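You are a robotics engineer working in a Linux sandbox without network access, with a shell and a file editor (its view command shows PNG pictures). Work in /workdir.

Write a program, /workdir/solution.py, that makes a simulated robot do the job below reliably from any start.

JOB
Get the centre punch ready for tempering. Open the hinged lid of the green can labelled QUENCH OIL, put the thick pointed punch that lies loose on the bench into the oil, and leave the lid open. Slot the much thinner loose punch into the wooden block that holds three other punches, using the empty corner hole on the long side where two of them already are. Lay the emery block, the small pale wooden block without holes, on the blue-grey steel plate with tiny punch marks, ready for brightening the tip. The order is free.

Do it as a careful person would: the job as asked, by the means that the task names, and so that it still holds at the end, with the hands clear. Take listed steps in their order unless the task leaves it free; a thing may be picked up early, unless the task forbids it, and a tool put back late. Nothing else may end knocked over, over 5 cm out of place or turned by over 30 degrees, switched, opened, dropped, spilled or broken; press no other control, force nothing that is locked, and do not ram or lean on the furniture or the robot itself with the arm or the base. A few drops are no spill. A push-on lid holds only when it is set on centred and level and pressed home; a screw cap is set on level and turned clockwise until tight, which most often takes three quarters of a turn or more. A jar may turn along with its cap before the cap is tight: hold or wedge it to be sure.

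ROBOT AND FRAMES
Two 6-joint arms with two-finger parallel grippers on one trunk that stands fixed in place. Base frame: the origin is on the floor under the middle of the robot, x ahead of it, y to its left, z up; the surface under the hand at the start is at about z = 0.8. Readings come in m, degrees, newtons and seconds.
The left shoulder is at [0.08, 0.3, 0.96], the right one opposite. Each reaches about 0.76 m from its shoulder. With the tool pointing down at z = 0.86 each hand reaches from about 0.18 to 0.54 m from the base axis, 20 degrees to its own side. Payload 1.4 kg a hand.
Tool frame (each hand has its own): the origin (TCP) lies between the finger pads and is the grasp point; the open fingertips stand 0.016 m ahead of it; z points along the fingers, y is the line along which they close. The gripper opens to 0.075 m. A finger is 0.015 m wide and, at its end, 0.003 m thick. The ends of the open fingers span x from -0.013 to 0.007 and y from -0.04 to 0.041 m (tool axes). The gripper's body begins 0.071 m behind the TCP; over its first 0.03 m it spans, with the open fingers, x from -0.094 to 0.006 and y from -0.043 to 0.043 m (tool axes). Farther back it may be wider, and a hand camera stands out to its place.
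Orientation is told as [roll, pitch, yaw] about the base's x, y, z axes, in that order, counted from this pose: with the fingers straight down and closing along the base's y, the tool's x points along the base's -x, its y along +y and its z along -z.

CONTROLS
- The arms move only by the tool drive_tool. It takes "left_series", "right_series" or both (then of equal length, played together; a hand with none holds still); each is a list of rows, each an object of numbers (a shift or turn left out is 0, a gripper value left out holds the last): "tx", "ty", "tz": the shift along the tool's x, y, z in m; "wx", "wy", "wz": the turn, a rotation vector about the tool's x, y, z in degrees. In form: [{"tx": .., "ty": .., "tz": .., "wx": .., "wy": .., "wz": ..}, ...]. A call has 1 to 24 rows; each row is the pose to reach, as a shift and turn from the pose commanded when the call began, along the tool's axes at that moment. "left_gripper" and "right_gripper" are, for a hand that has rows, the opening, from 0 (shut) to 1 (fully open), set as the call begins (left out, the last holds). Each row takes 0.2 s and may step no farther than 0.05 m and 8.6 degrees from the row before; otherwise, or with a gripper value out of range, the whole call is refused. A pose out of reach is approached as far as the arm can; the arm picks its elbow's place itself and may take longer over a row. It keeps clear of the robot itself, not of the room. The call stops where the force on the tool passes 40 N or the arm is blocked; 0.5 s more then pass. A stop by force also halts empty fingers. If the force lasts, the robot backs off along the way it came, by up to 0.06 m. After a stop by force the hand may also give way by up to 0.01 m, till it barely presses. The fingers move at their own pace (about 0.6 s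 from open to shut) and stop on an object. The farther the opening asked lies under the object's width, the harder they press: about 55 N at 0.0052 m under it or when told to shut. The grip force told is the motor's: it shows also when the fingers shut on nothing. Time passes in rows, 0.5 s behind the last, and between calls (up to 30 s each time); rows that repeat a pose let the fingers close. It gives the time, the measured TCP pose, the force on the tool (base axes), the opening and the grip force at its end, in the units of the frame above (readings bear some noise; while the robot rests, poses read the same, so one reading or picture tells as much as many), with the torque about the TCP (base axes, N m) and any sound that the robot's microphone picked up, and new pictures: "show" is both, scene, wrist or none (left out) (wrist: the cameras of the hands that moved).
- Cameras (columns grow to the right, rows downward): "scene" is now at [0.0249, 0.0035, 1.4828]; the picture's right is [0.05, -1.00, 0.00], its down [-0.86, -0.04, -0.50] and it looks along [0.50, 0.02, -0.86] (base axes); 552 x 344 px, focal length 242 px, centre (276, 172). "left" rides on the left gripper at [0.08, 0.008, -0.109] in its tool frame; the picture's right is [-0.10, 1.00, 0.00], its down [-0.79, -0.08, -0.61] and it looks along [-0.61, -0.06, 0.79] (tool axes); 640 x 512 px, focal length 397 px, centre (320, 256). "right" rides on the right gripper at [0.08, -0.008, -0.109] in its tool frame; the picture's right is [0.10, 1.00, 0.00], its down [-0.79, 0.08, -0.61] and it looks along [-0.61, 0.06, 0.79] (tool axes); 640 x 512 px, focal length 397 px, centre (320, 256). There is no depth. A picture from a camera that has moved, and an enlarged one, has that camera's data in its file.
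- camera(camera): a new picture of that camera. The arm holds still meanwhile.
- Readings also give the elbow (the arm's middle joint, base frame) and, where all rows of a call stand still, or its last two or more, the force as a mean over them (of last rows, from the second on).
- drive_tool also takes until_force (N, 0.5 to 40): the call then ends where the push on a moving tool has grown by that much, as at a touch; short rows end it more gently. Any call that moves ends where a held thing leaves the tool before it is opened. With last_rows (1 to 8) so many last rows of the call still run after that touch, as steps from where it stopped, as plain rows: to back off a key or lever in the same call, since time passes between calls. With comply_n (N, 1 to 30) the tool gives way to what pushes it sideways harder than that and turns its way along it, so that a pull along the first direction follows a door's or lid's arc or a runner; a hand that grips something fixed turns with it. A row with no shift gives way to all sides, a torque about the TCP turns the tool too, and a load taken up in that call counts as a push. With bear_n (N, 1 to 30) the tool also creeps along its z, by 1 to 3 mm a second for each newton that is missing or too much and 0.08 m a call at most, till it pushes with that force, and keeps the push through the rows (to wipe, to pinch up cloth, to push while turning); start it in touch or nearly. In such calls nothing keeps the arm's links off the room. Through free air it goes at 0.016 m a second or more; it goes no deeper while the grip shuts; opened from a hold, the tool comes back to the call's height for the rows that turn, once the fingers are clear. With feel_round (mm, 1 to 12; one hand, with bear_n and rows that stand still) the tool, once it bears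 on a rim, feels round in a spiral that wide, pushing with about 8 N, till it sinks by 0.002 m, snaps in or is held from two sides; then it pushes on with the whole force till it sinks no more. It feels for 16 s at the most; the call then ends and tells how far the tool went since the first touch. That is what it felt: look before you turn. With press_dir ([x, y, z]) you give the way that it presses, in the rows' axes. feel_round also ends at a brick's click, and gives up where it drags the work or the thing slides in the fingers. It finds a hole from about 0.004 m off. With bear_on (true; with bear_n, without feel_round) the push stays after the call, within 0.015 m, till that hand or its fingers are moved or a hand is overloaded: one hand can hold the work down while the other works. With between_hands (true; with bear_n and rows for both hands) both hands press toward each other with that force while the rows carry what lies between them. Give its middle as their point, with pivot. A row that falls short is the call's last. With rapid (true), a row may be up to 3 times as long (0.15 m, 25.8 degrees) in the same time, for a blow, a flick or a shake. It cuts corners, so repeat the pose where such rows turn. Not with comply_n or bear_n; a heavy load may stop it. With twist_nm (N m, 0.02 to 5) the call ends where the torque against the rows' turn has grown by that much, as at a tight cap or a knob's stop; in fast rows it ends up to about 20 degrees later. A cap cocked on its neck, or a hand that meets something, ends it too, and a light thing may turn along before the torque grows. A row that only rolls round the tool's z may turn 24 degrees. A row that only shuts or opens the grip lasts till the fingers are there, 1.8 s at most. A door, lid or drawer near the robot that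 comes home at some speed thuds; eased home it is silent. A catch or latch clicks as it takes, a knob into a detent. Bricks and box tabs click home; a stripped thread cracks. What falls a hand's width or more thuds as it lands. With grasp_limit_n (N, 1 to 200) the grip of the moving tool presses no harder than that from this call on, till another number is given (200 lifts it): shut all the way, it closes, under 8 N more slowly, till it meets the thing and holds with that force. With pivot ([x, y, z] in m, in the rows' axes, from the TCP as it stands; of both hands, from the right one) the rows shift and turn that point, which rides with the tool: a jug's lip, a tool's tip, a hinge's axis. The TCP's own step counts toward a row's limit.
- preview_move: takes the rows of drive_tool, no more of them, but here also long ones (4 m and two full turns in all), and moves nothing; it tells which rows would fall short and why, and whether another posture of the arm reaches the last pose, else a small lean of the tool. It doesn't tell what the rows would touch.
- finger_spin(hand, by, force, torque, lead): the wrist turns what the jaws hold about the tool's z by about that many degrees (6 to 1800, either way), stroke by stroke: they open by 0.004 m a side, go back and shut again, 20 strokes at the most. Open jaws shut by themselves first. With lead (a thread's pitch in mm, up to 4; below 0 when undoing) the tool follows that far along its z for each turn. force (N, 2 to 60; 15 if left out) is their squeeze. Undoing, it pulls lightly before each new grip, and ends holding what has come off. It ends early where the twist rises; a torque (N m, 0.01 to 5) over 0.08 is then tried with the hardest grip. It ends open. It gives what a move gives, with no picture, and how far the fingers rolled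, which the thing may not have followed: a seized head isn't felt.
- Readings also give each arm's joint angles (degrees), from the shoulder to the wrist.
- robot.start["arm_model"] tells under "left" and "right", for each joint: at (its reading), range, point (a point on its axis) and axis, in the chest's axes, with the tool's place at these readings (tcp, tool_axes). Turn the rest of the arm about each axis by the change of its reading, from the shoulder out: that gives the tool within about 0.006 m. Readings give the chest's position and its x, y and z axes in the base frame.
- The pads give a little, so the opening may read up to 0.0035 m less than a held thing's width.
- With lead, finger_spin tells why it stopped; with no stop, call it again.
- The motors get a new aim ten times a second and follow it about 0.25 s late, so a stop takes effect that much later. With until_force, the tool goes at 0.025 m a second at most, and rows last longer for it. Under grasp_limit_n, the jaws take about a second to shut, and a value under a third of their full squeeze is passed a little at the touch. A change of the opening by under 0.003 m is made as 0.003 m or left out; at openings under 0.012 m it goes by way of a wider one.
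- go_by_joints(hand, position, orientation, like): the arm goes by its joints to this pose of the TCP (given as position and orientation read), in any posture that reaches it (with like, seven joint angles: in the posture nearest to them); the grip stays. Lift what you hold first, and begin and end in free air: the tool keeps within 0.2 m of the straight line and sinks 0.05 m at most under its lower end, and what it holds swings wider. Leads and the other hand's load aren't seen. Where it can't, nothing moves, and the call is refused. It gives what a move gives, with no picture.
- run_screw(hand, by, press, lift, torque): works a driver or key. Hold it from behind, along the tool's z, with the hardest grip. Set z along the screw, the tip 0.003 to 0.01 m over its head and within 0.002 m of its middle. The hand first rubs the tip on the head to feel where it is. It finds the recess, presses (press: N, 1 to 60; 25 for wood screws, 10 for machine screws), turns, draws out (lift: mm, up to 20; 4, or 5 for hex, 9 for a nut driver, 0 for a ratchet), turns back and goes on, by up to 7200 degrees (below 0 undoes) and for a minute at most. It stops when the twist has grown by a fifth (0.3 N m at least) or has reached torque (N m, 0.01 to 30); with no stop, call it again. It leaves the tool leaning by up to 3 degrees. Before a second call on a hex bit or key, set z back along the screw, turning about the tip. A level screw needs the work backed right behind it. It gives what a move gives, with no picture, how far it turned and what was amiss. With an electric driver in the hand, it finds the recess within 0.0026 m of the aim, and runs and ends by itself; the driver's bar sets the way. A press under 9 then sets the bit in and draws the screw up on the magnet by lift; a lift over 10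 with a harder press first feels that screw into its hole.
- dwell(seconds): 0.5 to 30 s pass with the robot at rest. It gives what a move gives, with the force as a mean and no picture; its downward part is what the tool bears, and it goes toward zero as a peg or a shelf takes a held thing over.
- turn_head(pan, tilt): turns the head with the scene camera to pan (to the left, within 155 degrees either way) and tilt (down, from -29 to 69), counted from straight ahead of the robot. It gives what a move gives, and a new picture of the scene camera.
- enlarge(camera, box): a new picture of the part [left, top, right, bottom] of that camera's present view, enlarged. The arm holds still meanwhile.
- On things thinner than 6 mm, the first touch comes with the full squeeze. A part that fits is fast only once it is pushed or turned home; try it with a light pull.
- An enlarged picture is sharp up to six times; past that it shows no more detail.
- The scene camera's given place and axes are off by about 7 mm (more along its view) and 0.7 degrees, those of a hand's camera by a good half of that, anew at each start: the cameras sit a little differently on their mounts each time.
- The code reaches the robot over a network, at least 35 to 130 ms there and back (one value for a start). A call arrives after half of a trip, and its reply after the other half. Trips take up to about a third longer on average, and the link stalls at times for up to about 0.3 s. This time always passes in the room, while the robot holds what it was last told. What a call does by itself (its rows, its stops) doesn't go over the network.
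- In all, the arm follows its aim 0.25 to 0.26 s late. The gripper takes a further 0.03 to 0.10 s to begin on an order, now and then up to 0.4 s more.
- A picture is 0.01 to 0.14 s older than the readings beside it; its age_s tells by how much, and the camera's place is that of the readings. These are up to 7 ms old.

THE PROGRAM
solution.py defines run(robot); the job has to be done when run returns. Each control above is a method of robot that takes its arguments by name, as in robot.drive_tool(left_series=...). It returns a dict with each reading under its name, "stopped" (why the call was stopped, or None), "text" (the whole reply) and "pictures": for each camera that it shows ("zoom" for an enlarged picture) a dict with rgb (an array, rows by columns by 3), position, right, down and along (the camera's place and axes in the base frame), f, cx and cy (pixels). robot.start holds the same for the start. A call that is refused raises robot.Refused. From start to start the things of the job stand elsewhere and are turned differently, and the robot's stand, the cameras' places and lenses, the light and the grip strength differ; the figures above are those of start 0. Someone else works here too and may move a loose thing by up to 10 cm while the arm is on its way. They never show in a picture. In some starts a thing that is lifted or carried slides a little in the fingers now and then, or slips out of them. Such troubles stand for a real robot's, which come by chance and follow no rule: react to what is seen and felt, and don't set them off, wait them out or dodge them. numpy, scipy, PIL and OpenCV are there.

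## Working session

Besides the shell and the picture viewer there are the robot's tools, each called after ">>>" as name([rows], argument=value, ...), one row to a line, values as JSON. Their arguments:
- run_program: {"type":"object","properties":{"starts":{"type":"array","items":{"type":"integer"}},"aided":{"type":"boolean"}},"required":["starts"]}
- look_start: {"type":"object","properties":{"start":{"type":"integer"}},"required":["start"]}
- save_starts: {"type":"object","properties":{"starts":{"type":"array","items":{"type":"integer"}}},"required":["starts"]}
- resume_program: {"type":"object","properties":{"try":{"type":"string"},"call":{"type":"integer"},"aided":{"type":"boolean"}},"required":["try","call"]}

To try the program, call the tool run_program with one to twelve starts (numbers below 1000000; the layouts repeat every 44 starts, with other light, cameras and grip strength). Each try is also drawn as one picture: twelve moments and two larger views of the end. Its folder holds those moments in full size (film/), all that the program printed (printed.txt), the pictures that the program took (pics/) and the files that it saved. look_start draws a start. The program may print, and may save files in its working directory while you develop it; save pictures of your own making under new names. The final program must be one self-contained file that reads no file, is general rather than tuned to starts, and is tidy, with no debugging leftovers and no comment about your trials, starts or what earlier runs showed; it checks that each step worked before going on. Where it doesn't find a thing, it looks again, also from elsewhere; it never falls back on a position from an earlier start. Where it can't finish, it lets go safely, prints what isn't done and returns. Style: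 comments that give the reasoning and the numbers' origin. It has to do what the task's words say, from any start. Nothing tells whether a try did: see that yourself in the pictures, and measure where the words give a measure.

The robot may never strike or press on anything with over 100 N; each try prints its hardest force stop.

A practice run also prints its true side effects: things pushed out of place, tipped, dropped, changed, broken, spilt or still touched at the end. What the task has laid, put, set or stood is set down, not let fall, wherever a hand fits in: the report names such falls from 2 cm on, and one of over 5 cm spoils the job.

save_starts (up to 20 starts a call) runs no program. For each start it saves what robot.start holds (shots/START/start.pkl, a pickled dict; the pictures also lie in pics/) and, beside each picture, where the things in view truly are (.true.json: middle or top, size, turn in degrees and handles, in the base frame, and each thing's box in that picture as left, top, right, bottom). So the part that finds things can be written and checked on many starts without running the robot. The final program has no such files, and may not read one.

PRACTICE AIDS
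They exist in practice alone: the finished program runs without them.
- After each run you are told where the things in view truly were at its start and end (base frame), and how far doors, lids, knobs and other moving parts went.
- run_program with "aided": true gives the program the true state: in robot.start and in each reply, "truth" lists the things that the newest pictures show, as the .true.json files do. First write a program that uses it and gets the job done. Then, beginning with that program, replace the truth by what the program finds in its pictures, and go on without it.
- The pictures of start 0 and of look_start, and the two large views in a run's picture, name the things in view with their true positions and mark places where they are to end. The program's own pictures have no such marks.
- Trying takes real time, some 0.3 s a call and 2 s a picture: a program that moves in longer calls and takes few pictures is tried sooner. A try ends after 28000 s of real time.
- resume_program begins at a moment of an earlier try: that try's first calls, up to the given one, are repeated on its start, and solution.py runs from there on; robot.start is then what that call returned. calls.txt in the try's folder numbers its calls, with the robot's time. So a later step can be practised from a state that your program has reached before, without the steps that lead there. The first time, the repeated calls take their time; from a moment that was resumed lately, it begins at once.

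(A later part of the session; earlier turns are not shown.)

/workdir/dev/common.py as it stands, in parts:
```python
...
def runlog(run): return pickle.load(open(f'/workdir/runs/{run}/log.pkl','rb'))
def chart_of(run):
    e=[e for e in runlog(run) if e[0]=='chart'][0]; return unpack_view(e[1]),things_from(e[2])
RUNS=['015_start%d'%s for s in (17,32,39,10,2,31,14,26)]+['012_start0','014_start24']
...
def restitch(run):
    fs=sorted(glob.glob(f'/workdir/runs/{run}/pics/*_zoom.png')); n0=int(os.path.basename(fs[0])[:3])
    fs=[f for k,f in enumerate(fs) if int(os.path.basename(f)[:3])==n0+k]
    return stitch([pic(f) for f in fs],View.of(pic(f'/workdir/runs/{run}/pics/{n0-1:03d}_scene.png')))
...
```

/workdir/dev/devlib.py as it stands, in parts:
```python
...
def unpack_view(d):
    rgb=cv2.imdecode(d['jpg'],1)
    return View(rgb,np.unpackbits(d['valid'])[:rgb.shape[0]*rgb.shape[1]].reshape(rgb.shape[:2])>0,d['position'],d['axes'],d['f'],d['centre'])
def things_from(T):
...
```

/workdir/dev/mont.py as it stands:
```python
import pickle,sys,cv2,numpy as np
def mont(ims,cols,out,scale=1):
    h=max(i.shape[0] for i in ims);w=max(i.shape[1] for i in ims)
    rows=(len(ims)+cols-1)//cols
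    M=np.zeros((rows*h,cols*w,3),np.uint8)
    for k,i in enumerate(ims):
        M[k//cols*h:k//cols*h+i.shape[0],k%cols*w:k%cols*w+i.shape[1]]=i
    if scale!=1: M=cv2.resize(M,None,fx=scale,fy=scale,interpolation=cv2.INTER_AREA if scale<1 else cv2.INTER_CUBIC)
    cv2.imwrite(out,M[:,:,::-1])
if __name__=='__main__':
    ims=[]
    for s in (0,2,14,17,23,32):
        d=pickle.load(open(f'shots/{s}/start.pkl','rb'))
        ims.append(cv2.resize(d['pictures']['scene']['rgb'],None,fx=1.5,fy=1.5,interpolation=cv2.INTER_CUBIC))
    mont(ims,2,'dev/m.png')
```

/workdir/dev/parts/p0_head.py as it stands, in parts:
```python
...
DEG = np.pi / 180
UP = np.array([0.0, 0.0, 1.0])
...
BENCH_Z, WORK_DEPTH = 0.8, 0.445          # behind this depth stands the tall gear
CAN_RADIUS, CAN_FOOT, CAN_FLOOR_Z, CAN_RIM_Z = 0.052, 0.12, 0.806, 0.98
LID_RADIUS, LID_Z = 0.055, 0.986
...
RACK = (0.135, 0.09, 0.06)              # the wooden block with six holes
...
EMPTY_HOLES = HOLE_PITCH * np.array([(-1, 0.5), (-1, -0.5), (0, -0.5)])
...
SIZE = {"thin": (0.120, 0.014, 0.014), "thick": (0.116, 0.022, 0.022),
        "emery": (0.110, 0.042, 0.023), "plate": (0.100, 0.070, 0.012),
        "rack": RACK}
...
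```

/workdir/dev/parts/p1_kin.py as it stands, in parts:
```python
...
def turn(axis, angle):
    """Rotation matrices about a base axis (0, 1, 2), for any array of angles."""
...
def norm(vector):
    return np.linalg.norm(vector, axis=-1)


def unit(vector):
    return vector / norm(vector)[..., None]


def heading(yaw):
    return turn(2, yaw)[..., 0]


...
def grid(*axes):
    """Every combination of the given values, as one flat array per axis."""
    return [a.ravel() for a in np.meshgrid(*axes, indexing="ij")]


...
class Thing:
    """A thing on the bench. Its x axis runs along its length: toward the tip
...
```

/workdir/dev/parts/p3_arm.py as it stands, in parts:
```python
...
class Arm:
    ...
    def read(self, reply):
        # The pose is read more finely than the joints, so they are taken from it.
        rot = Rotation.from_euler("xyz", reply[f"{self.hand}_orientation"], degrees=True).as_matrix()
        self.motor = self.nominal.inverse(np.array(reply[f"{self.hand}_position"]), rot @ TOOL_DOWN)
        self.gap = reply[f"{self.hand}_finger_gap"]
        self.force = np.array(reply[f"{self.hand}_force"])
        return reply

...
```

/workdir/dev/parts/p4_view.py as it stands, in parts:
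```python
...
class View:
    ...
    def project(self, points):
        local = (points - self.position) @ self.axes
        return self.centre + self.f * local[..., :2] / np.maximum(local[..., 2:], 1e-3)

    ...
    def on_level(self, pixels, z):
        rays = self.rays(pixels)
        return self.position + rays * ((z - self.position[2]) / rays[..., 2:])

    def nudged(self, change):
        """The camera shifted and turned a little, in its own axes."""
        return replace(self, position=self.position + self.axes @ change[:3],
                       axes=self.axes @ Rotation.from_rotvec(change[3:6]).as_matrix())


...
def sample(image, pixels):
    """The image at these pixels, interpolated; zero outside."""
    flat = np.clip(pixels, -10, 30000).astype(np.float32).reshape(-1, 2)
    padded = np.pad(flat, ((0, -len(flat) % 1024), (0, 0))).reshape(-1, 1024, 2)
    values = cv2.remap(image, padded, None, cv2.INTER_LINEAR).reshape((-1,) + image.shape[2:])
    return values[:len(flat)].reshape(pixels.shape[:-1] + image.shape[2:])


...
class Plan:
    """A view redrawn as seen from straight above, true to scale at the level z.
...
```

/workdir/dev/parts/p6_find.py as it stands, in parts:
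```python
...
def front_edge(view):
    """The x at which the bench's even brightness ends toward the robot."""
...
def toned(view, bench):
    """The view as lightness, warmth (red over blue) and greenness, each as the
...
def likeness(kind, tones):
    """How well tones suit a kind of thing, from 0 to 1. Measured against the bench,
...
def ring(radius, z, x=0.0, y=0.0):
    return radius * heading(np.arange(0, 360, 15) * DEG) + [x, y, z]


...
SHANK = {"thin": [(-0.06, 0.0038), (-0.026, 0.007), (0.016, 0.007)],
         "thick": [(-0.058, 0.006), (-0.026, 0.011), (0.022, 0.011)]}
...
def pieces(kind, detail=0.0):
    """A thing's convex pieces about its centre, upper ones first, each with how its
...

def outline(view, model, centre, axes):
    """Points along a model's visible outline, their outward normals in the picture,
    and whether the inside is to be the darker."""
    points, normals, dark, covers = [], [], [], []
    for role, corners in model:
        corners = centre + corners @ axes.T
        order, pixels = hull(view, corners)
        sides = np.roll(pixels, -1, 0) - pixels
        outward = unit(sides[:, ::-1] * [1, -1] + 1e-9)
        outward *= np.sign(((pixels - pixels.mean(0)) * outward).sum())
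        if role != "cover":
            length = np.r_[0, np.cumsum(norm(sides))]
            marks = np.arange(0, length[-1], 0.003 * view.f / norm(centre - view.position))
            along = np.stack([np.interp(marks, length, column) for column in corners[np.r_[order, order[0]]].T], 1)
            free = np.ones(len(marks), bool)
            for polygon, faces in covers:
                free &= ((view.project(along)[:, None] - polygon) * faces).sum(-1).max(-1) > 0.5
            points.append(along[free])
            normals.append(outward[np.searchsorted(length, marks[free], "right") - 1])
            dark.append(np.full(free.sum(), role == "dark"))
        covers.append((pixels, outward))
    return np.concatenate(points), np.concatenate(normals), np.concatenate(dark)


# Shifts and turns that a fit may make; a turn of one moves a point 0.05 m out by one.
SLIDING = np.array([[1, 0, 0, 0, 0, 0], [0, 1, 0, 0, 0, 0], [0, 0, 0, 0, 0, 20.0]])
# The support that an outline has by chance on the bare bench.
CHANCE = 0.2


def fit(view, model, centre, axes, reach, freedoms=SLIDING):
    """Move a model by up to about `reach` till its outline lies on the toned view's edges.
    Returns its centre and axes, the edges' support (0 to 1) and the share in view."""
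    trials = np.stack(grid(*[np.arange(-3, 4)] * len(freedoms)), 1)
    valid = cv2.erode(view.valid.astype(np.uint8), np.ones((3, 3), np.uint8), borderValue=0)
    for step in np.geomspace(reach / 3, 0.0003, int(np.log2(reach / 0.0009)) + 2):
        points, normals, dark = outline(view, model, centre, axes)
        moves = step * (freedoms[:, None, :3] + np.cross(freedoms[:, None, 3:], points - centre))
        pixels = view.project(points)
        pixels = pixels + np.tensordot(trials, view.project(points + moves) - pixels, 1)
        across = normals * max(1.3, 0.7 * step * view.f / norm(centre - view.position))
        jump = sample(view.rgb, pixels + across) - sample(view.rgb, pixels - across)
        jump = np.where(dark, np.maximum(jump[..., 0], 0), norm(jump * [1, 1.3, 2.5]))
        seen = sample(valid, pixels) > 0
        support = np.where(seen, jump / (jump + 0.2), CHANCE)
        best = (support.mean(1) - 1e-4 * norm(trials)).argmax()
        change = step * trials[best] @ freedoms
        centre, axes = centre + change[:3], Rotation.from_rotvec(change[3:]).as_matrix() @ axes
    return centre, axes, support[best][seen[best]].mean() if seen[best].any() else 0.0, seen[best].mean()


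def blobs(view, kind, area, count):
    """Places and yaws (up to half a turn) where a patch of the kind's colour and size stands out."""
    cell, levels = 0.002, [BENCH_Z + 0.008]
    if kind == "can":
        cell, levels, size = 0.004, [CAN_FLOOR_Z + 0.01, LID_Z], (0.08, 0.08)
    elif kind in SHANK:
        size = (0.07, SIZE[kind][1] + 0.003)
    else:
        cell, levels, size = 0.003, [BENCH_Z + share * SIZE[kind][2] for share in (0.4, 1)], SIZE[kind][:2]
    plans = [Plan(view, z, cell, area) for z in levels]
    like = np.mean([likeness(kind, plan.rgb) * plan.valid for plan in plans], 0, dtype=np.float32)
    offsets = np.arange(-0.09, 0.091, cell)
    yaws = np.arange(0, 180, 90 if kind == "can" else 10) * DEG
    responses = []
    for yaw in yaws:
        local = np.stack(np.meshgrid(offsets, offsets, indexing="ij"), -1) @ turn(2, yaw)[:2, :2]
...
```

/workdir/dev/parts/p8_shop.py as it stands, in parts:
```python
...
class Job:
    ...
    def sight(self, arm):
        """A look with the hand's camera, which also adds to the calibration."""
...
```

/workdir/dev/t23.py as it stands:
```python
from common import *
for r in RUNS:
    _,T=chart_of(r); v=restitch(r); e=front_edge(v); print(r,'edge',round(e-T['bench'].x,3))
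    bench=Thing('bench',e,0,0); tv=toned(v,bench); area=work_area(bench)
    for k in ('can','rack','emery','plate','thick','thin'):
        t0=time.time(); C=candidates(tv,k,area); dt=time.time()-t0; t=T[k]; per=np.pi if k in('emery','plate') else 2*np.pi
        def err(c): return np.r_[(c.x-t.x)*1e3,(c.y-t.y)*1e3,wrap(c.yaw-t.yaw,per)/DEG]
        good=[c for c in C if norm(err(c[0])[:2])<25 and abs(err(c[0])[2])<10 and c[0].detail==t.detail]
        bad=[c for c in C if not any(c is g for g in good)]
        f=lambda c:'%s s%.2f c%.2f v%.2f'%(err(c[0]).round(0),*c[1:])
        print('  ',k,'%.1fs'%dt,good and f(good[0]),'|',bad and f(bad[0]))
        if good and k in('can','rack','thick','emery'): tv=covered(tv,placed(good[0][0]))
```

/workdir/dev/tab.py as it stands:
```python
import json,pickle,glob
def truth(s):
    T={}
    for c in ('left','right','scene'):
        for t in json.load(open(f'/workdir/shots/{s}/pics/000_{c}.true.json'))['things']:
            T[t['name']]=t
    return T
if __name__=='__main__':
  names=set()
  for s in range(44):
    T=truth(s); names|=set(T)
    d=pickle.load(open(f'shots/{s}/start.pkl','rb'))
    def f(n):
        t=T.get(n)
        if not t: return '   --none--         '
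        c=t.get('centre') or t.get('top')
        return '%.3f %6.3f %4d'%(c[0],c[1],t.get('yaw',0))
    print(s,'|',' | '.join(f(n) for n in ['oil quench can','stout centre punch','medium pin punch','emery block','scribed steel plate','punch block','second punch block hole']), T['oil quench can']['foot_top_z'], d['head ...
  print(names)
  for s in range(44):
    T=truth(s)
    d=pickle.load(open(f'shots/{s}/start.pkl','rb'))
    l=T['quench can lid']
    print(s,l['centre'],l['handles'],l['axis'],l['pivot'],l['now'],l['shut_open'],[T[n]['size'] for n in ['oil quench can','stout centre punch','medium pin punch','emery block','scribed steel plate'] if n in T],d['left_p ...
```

View /workdir/dev/m.png

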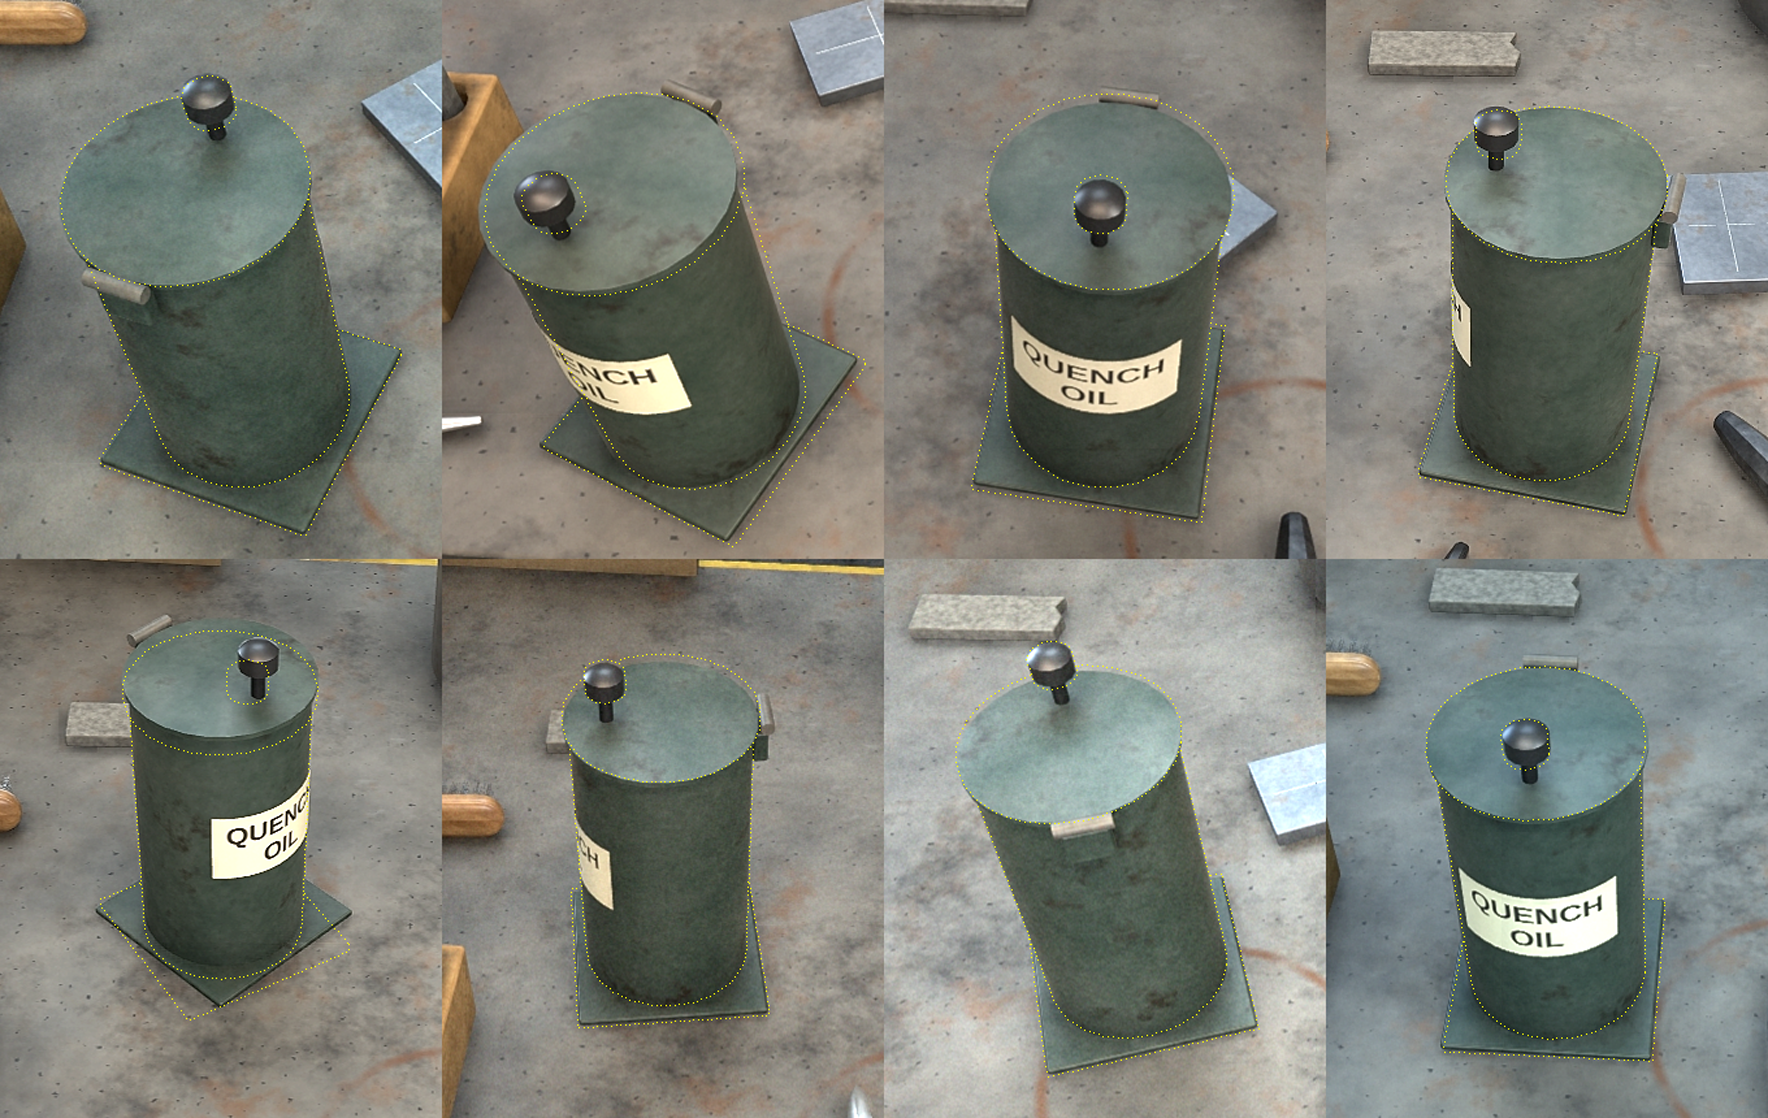

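```bash
cd /workdir/dev; python3 - <<'E'
p='parts/p6_find.py'; s=open(p).read()
a=s.index('# Shifts and turns that a fit')
s=s[:a]+'''# The support that an outline has by chance on the bare bench.
CHANCE = 0.2


def fit(view, model, centre, axes, freedoms, reach):
    """Move a model by up to about `reach` till its outline lies on the toned view's edges.
    Each freedom is a shift and a turn that move it by about a metre. Returns its
    centre and axes, the edges' support (0 to 1) and the share of it in view."""
    trials = np.stack(grid(*[np.arange(-2, 3)] * len(freedoms)), 1)
    valid = cv2.erode(view.valid.astype(np.uint8), np.ones((3, 3), np.uint8), borderValue=0)
    for step in np.geomspace(reach / 3, 0.0003, int(np.log(reach / 0.0009) / np.log(1.6)) + 2):
        points, normals, dark = outline(view, model, centre, axes, max(0.003, 1.5 * step))
        moves = step * (freedoms[:, None, :3] + np.cross(freedoms[:, None, 3:], points - centre))
        pixels = view.project(points)
        pixels = pixels + np.tensordot(trials, view.project(points + moves) - pixels, 1)
        across = normals * max(1.3, 0.7 * step * view.f / norm(centre - view.position))
        jump = sample(view.rgb, pixels + across) - sample(view.rgb, pixels - across)
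        jump = np.where(dark, np.maximum(jump[..., 0], 0), np.sqrt(jump**2 @ np.float32([1, 1.7, 6])))
        seen = sample(valid, pixels) > 0
        support = np.where(seen, jump / (jump + 0.2), CHANCE)
        best = (support.mean(1) - 1e-4 * norm(trials)).argmax()
        change = step * trials[best] @ freedoms
        centre, axes = centre + change[:3], Rotation.from_rotvec(change[3:]).as_matrix() @ axes
    return centre, axes, support[best][seen[best]].mean() if seen[best].any() else 0.0, seen[best].mean()


def blobs(view, kind, area, count):
    """Places and yaws (up to half a turn) where a patch of the kind's colour and size stands alone."""
    cell, levels = 0.002, [BENCH_Z + 0.008]
    if kind == "can":
        cell, levels, size = 0.004, [CAN_FLOOR_Z + 0.01, LID_Z], (0.1, 0.1)
    elif kind in SHANK:
        size = (0.075, SIZE[kind][1] + 0.002)
    else:
        cell, levels, size = 0.003, [BENCH_Z + share * SIZE[kind][2] for share in (0.4, 1)], SIZE[kind][:2]
    plans = [Plan(view, z, cell, area) for z in levels]
    like = np.mean([np.where(plan.valid, likeness(kind, plan.rgb), 0.25) for plan in plans], 0, dtype=np.float32)
    offsets = np.arange(-30, 31) * cell
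    yaws = np.arange(0, 180, 180 if kind == "can" else 10) * DEG
    responses = []
    for yaw in yaws:
        along, across = np.moveaxis(np.stack(np.meshgrid(offsets, offsets, indexing="ij"), -1) @ turn(2, yaw)[:2, :2], -1, 0)
        inside, *flanks = (cv2.filter2D(like, -1, patch / patch.sum(), borderType=cv2.BORDER_REPLICATE) for patch in (
            (abs(along) < size[0] / 2) & (abs(across - middle) < half) for middle, half in
            ((0, size[1] / 2), (0.6 * size[1] + 0.005, 0.004), (-0.6 * size[1] - 0.005, 0.004))))
        responses.append(inside - np.max(flanks, 0))
    response, which = np.max(responses, 0), np.argmax(responses, 0)
    for _ in range(count):
        _, best, _, (j, i) = cv2.minMaxLoc(response)
        if best < 0.12:
            return
        yield plans[0].points[i, j], yaws[which[i, j]]
        cv2.circle(response, (j, i), int(max(size) / 2 / cell), 0, -1)


def colour_match(view, thing, centre, axes):
    """How well the colours suit a thing at this pose, and how much the same colour goes on round it."""
    kind = thing.kind
    if kind == "can":
        inside, flanks = np.concatenate([ring(0.03, z - BENCH_Z) for z in (0.83, 0.95, LID_Z)]), []
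    elif kind == "rack":    # wood shows in the empty holes only
        inside, flanks = np.concatenate([ring(0.008, RACK[2] / 2, x, y) for x, y in EMPTY_HOLES * [1, thing.detail]]), []
    elif kind in SHANK:
        radius, along = SIZE[kind][1] / 2, np.linspace(-0.04, 0.015, 8)
        inside = np.concatenate([ring(0.8 * radius, x)[:, ::-1] for x in along])
        side = unit(np.cross(axes[:, 0], view.position - centre)) @ axes
        flanks = [np.outer(along, [1, 0, 0]) + sign * (radius + 0.005) * side for sign in (1, -1)]
        flanks.append(np.outer(np.linspace(0.03, 0.055, 8), [1, 0, 0]))
    else:
        inside = np.stack(grid(np.linspace(-0.4, 0.4, 9), np.linspace(-0.35, 0.35, 5), [0.5]), 1) * SIZE[kind]
        flanks = [np.stack(grid([end], np.linspace(-0.3, 0.3, 5), [0]), 1) * SIZE[kind] for end in (-0.68, 0.68)]
    means = []
    for probes in [inside] + flanks:
        pixels = view.project(centre + probes @ axes.T)
        seen = sample(view.valid.astype(np.uint8), pixels) > 0
        means.append(likeness(kind, sample(view.rgb, pixels))[seen].mean() if seen.any() else 0.0)
    return means[0], max(means[1:], default=0.0)


def refined(view, thing, reach, lift=0.0):
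    """The thing fitted to a toned view, its score and the share of it in view."""
    # It slides and turns on the bench. Its distance is left free as well, as the
    # camera's height is uncertain, and is then put right along the line of sight.
    start = thing.centre + lift * UP
    freedoms = np.array([[1, 0, 0, 0, 0, 0], [0, 1, 0, 0, 0, 0], [0, 0, 0, 0, 0, 20],
                         [*(start - view.position) * 3, 0, 0, 0]])
    centre, axes, support, share = fit(view, pieces(thing.kind, thing.detail), start, thing.axes, freedoms, reach)
    x, y, _ = view.on_level(view.project(centre), start[2])
    colour, spill = colour_match(view, thing, centre, axes)
    return replace(thing, x=x, y=y, yaw=np.arctan2(axes[1, 0], axes[0, 0])), support, colour, spill, share, centre[2]-start[2]


def candidates(view, kind, area, count=3):
    out = []
    for spot, yaw in blobs(view, kind, area, 1 if kind == "can" else count):
        if kind == "can":
            can = refined(view, Thing(kind, *spot[:2], 0.0), 0.025)[0]
            can = max((refined(view, replace(can, yaw=a), 0.009) for a in np.arange(0, 90, 18) * DEG), key=lambda o: o[1])[0]
            out += [refined(view, replace(can, yaw=can.yaw + a), 0.004) for a in np.arange(0, 360, 90) * DEG]
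            continue
        elif kind == "rack":
            guesses = [Thing(kind, *spot[:2], yaw + a, side) for a in (0, np.pi) for side in (1, -1)]
        elif kind in SHANK:     # the dark shank's middle lies 0.02 m behind the punch's
            guesses = [Thing(kind, *(spot + 0.02 * heading(a))[:2], a) for a in (yaw, yaw + np.pi)]
        else:
            guesses = [Thing(kind, *spot[:2], yaw)]
        out += [refined(view, guess, 0.012) for guess in guesses]
    return sorted(out, key=lambda o: -o[1])


'''
s=s.replace('def outline(view, model, centre, axes):','def outline(view, model, centre, axes, spacing=0.003):').replace('0.003 * view.f / norm(centre - view.position))\n            along','spacing * view.f / norm(centre - view.position))\n            along')
open(p,'w').write(s)
E
sed -i "s/'%s s%.2f c%.2f v%.2f'/'%s s%.2f c%.2f p%.2f v%.2f z%.3f'/" t23.py; python3 t23.py
```

```text
015_start17 edge 0.014
   can 0.4s [7. 6. 1.] s0.56 c0.96 p0.00 v1.00 z0.001 | [ 7.  6. 91.] s0.53 c0.96 p0.00 v1.00 z0.001
   rack 0.7s [] | [ -28.    6. -179.] s0.43 c0.71 p0.00 v1.00 z-0.031
   emery 0.2s [8. 2. 0.] s0.60 c1.00 p0.00 v1.00 z-0.011 | [295. 562.  65.] s0.52 c0.81 p0.42 v1.00 z-0.009
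   plate 0.2s [12.  6.  0.] s0.66 c1.00 p0.11 v1.00 z0.005 | [-24. -26.   1.] s0.36 c0.56 p1.00 v1.00 z-0.001
   thick 0.4s [] | [376. 481.  49.] s0.42 c0.67 p0.80 v1.00 z-0.015
   thin 0.4s [] | [376. 147.  60.] s0.50 c0.91 p1.00 v1.00 z0.013
015_start32 edge 0.004
   can 0.4s [-5.  1.  0.] s0.57 c0.85 p0.00 v1.00 z-0.003 | [  -5.    1. -180.] s0.55 c0.85 p0.00 v1.00 z-0.003
   rack 0.6s [] | [ -45.   -0. -179.] s0.38 c0.67 p0.00 v0.89 z-0.043
   emery 0.2s [-2.  1. -0.] s0.64 c1.00 p0.00 v1.00 z-0.017 | [290. 554.  79.] s0.51 c0.92 p0.57 v1.00 z0.000
   plate 0.2s [-4.  3.  1.] s0.65 c1.00 p0.04 v1.00 z-0.005 | [-27.  46.   1.] s0.36 c0.56 p1.00 v1.00 z-0.003
   thick 0.4s [] | [343. 465.  80.] s0.46 c0.73 p0.56 v1.00 z-0.044
   thin 0.4s [-9.  3.  3.] s0.45 c0.60 p0.64 v1.00 z-0.032 | [343. 149. 170.] s0.49 c0.86 p1.00 v1.00 z-0.011
015_start39 edge 0.006
   can 0.4s [-5. -2. -0.] s0.56 c0.79 p0.00 v1.00 z-0.013 | [ -5.  -2. 180.] s0.53 c0.79 p0.00 v1.00 z-0.015
   rack 0.7s [] | [-30.  -4. 180.] s0.42 c0.77 p0.00 v1.00 z-0.014
   emery 0.2s [-7.  1. -1.] s0.68 c1.00 p0.00 v1.00 z-0.028 | [155. 524. -57.] s0.49 c0.77 p0.61 v1.00 z-0.044
   plate 0.2s [] | [-47. 668.  -1.] s0.31 c0.53 p0.75 v1.00 z-0.019
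   thick 0.4s [] | [309. 387.  93.] s0.41 c0.37 p0.64 v1.00 z0.007
   thin 0.4s [] | [289. 331. -18.] s0.51 c0.96 p1.00 v1.00 z-0.043
015_start10 edge 0.002
   can 0.4s [ -3. -10.   1.] s0.52 c0.99 p0.00 v1.00 z0.000 | [  -3.  -10. -179.] s0.50 c0.99 p0.00 v1.00 z-0.001
   rack 0.7s [] | [ -45.  -10. -180.] s0.43 c0.67 p0.00 v1.00 z-0.016
   emery 0.2s [ -1. -17.   0.] s0.63 c1.00 p0.00 v1.00 z-0.004 | [232. 565.  46.] s0.49 c0.76 p0.47 v1.00 z0.004
   plate 0.2s [ -1. -12.   0.] s0.61 c0.98 p0.00 v0.87 z-0.002 | [-37. -16.  -1.] s0.35 c0.69 p1.00 v1.00 z0.001
   thick 0.4s [-7. -5. -1.] s0.49 c0.97 p0.59 v1.00 z-0.044 | [ -6.  -4. 178.] s0.51 c0.79 p1.00 v1.00 z-0.044
   thin 0.4s [] | [338. 277. -64.] s0.55 c0.94 p1.00 v1.00 z0.022
015_start2 edge 0.004
   can 0.4s [4. 2. 1.] s0.59 c0.82 p0.00 v1.00 z0.006 | [ 4.  2. 91.] s0.57 c0.82 p0.00 v1.00 z0.006
   rack 0.7s [] | [ -41.    3. -180.] s0.43 c0.67 p0.00 v1.00 z-0.013
   emery 0.2s [-1. -4. -0.] s0.63 c1.00 p0.00 v1.00 z-0.009 | [360. 512.  72.] s0.51 c0.84 p0.49 v1.00 z0.006
   plate 0.2s [ 3. -3.  0.] s0.64 c1.00 p0.00 v1.00 z0.008 | [-30.  -8.  -0.] s0.38 c0.71 p1.00 v1.00 z0.004
   thick 0.4s [] | [ 353.  464. -144.] s0.45 c0.83 p0.82 v1.00 z-0.044
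   thin 0.4s [-4. -0.  5.] s0.46 c0.49 p0.26 v1.00 z-0.043 | [ -83. -150.  -50.] s0.44 c0.67 p0.76 v1.00 z0.022
015_start31 edge 0.014
   can 0.4s [  6. -13.   0.] s0.57 c0.95 p0.00 v1.00 z-0.006 | [  6. -13. -90.] s0.55 c0.95 p0.00 v1.00 z-0.007
   rack 0.6s [] | [-35. -15. 180.] s0.48 c0.67 p0.00 v1.00 z-0.027
   emery 0.2s [  6. -11.   0.] s0.62 c1.00 p0.00 v1.00 z-0.020 | [197. 561.  44.] s0.51 c0.69 p0.33 v1.00 z0.013
   plate 0.2s [  6. -11.   0.] s0.59 c0.99 p0.00 v1.00 z-0.007 | [ 11. -46.   1.] s0.36 c0.67 p0.90 v1.00 z0.001
   thick 0.4s [] | [244. 399. -96.] s0.46 c0.77 p0.66 v1.00 z-0.031
   thin 0.4s [] | [ 307.  108. -164.] s0.51 c0.95 p0.88 v1.00 z-0.004
015_start14 edge 0.0
   can 0.4s [-7. -6.  0.] s0.55 c0.92 p0.00 v1.00 z0.001 | [-7. -7. 90.] s0.53 c0.93 p0.00 v1.00 z-0.001
   rack 0.7s [-9. -8. -0.] s0.61 c0.98 p0.00 v1.00 z-0.014 | [-9. -8. -0.] s0.60 c0.65 p0.00 v1.00 z-0.014
   emery 0.2s [-8. -7. -0.] s0.58 c1.00 p0.00 v1.00 z-0.012 | [135. 507.   6.] s0.52 c0.73 p0.33 v1.00 z-0.000
   plate 0.2s [-8. -7.  0.] s0.64 c1.00 p0.15 v1.00 z-0.009 | [-29.  35.   1.] s0.43 c0.63 p1.00 v0.74 z-0.013
   thick 0.4s [] | [330. 341. 168.] s0.40 c0.54 p0.46 v1.00 z0.033
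   thin 0.4s [] | [  296. -1048.    -0.] s0.50 c0.77 p0.02 v0.69 z-0.014
015_start26 edge 0.016
   can 0.4s [14.  7. -0.] s0.55 c0.76 p0.00 v1.00 z0.000 | [14.  7. 89.] s0.53 c0.77 p0.00 v1.00 z0.000
   rack 0.7s [] | [-25.  11. 180.] s0.42 c0.67 p0.00 v1.00 z-0.008
   emery 0.2s [10.  6. -0.] s0.61 c1.00 p0.00 v1.00 z-0.018 | [243. 543. -21.] s0.50 c0.85 p0.60 v1.00 z0.035
   plate 0.2s [13.  5. -1.] s0.60 c1.00 p0.00 v1.00 z0.002 | [27. 34. -0.] s0.34 c0.68 p1.00 v1.00 z0.005
   thick 0.4s [] | [281. 516.  93.] s0.42 c0.42 p0.77 v1.00 z-0.040
   thin 0.4s [] | [378. 187.  74.] s0.50 c0.97 p0.65 v1.00 z-0.038
012_start0 edge 0.012
   can 0.4s [6. 2. 1.] s0.57 c0.92 p0.00 v1.00 z-0.006 | [ 6.  2. 91.] s0.55 c0.92 p0.00 v1.00 z-0.006
   rack 0.7s [] | [ -33.    1. -180.] s0.43 c0.66 p0.00 v1.00 z-0.015
   emery 0.2s [ 7. -1.  0.] s0.65 c1.00 p0.00 v1.00 z-0.013 | [300. 603. -41.] s0.51 c0.85 p0.69 v1.00 z-0.004
   plate 0.2s [8. 0. 0.] s0.59 c0.99 p0.00 v1.00 z0.003 | [ 71. 751. -34.] s0.31 c0.82 p0.89 v1.00 z0.036
   thick 0.4s [] | [358. 356. 156.] s0.43 c0.73 p0.59 v1.00 z-0.021
   thin 0.4s [] | [386. 138.  35.] s0.53 c0.95 p1.00 v1.00 z-0.044
014_start24 edge -0.008
   can 0.5s [-17. -11.   1.] s0.54 c0.77 p0.00 v1.00 z-0.010 | [ -17.  -11. -179.] s0.52 c0.77 p0.00 v1.00 z-0.010
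   rack 0.7s [] | [-46. -12. 179.] s0.43 c0.72 p0.00 v1.00 z-0.020
   emery 0.3s [-15. -10.  -0.] s0.72 c1.00 p0.00 v1.00 z-0.024 | [217. 445. -80.] s0.52 c0.82 p0.63 v1.00 z-0.034
   plate 0.2s [-17. -11.   0.] s0.64 c1.00 p0.00 v1.00 z-0.007 | [ 86. 754. -23.] s0.33 c0.83 p0.87 v1.00 z0.013
   thick 0.4s [] | [330. 516. -82.] s0.46 c0.73 p0.89 v1.00 z-0.030
   thin 0.4s [] | [337. 218.  -1.] s0.54 c0.97 p1.00 v1.00 z-0.042
```

```bash
cd /workdir/dev; cat > t24.py <<'E'
from common import *
ims=[]
for k in ('thick','thin'):
  for r in RUNS:
    _,T=chart_of(r); v=restitch(r); e=front_edge(v)
    bench=Thing('bench',e,0,0); tv=toned(v,bench)
    t=T[k]; p=v.project(t.centre).astype(int); x0,y0=max(p[0]-90,0),max(p[1]-90,0)
    ims.append(np.clip(v.rgb*1.4,0,255).astype(np.uint8)[y0:y0+180,x0:x0+180])
  for r in RUNS:
    _,T=chart_of(r); v=restitch(r); e=front_edge(v)
    bench=Thing('bench',e,0,0); tv=toned(v,bench)
    t=T[k]; p=v.project(t.centre).astype(int); x0,y0=max(p[0]-90,0),max(p[1]-90,0)
    ims.append(np.repeat((likeness(k,tv.rgb)*255).astype(np.uint8)[y0:y0+180,x0:x0+180,None],3,2))
mont(ims,10,'m.png',1.0)
E
python3 t24.py
```

```text
(no output)
```

View /workdir/dev/m.png

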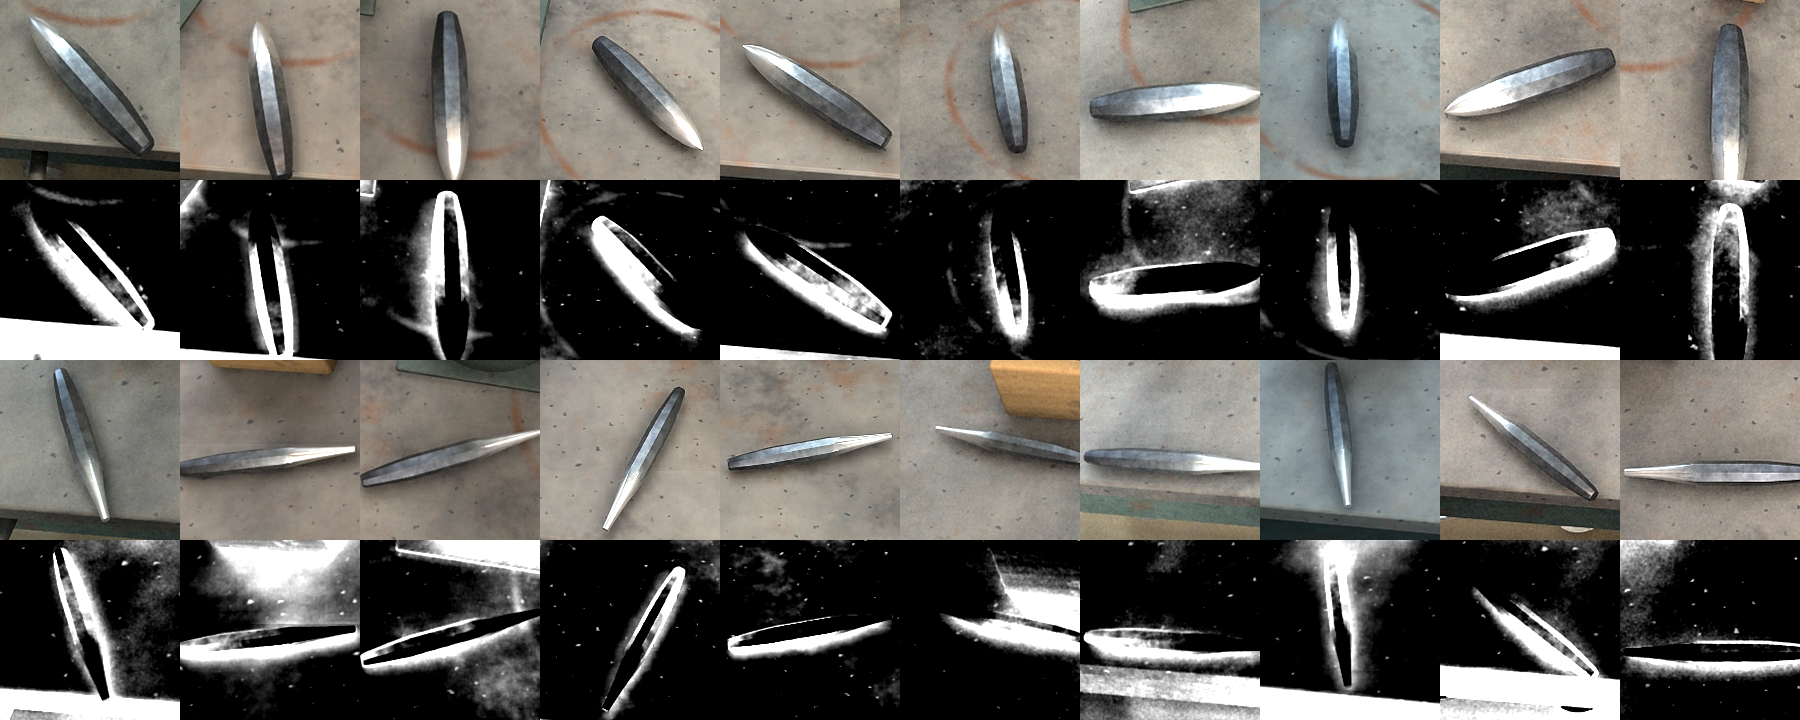

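```bash
cd /workdir/dev; cat > t24.py <<'E'
from common import *
ims=[]
def crops(v,T,k):
    bench=T['bench']; tv=toned(v,bench); t=T[k]
    a,b=np.meshgrid(np.arange(-0.09,0.09,0.001),np.arange(-0.045,0.045,0.001))
    px=v.project(t.centre+a[...,None]*t.axes[:,0]+b[...,None]*t.axes[:,1])
    o=sample(tv.rgb,px)
    g=lambda x:np.repeat(np.clip(x*255,0,255).astype(np.uint8)[...,None],3,2)
    return np.vstack([np.clip(sample(v.rgb,px)*1.4,0,255).astype(np.uint8),g(0.3-o[...,1]*2.5)])
for k,idx in (('thick',-1),('thin',-2)):
  for r in RUNS:
    _,T=chart_of(r); ims.append(crops(restitch(r),T,k))
  for r in RUNS:
    S=[e for e in runlog(r) if e[0]=='sight' and e[5]][:20]; best=None
    for e in S:
        v=unpack_view(e[4]).nudged(e[5][1]); T=things_from(e[6]); px=v.project(T[k].centre+np.outer([-0.06,0,0.06],T[k].axes[:,0]))
        if (sample(v.valid.astype(np.uint8),px)>0).all():
            d=norm(v.position-T[k].centre)
            if best is None or d<best[0]: best=(d,v,T)
    ims.append(crops(best[1],best[2],k))
mont(ims,10,'m.png',1.0)
E
python3 t24.py
```

```text
Traceback (most recent call last):
  File "/workdir/dev/t24.py", line 20, in <module>
    ims.append(crops(best[1],best[2],k))
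                     ~~~~^^^
TypeError: 'NoneType' object is not subscriptable
```

View /workdir/dev/m.png

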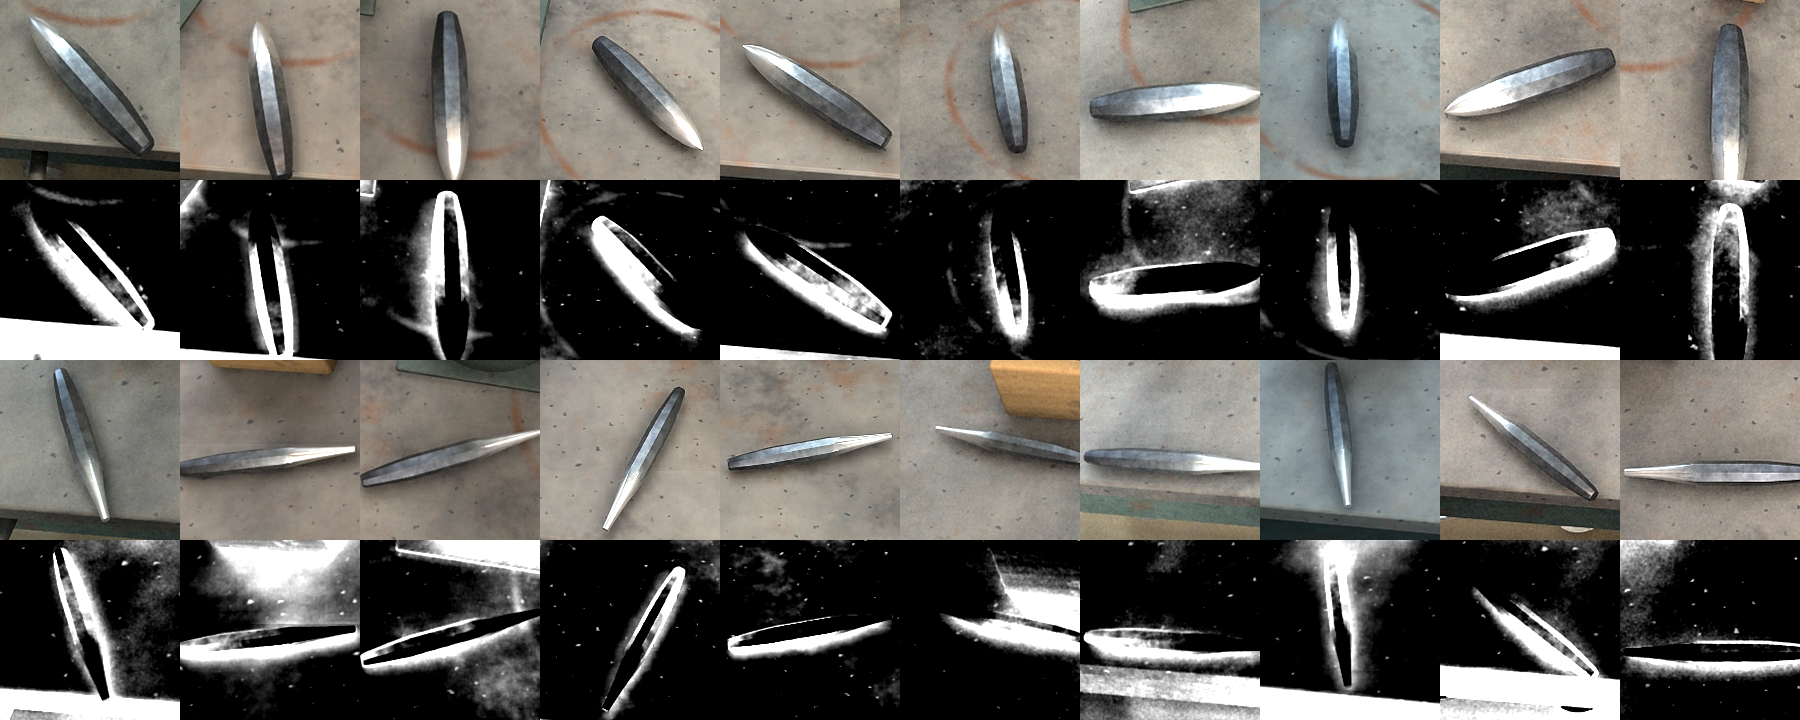

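```bash
cd /workdir/dev; sed -i 's/    ims.append(crops(best\[1\],best\[2\],k))/    ims.append(crops(best[1],best[2],k) if best else ims[-1]*0)/' t24.py; python3 t24.py
```

```text
(no output)
```

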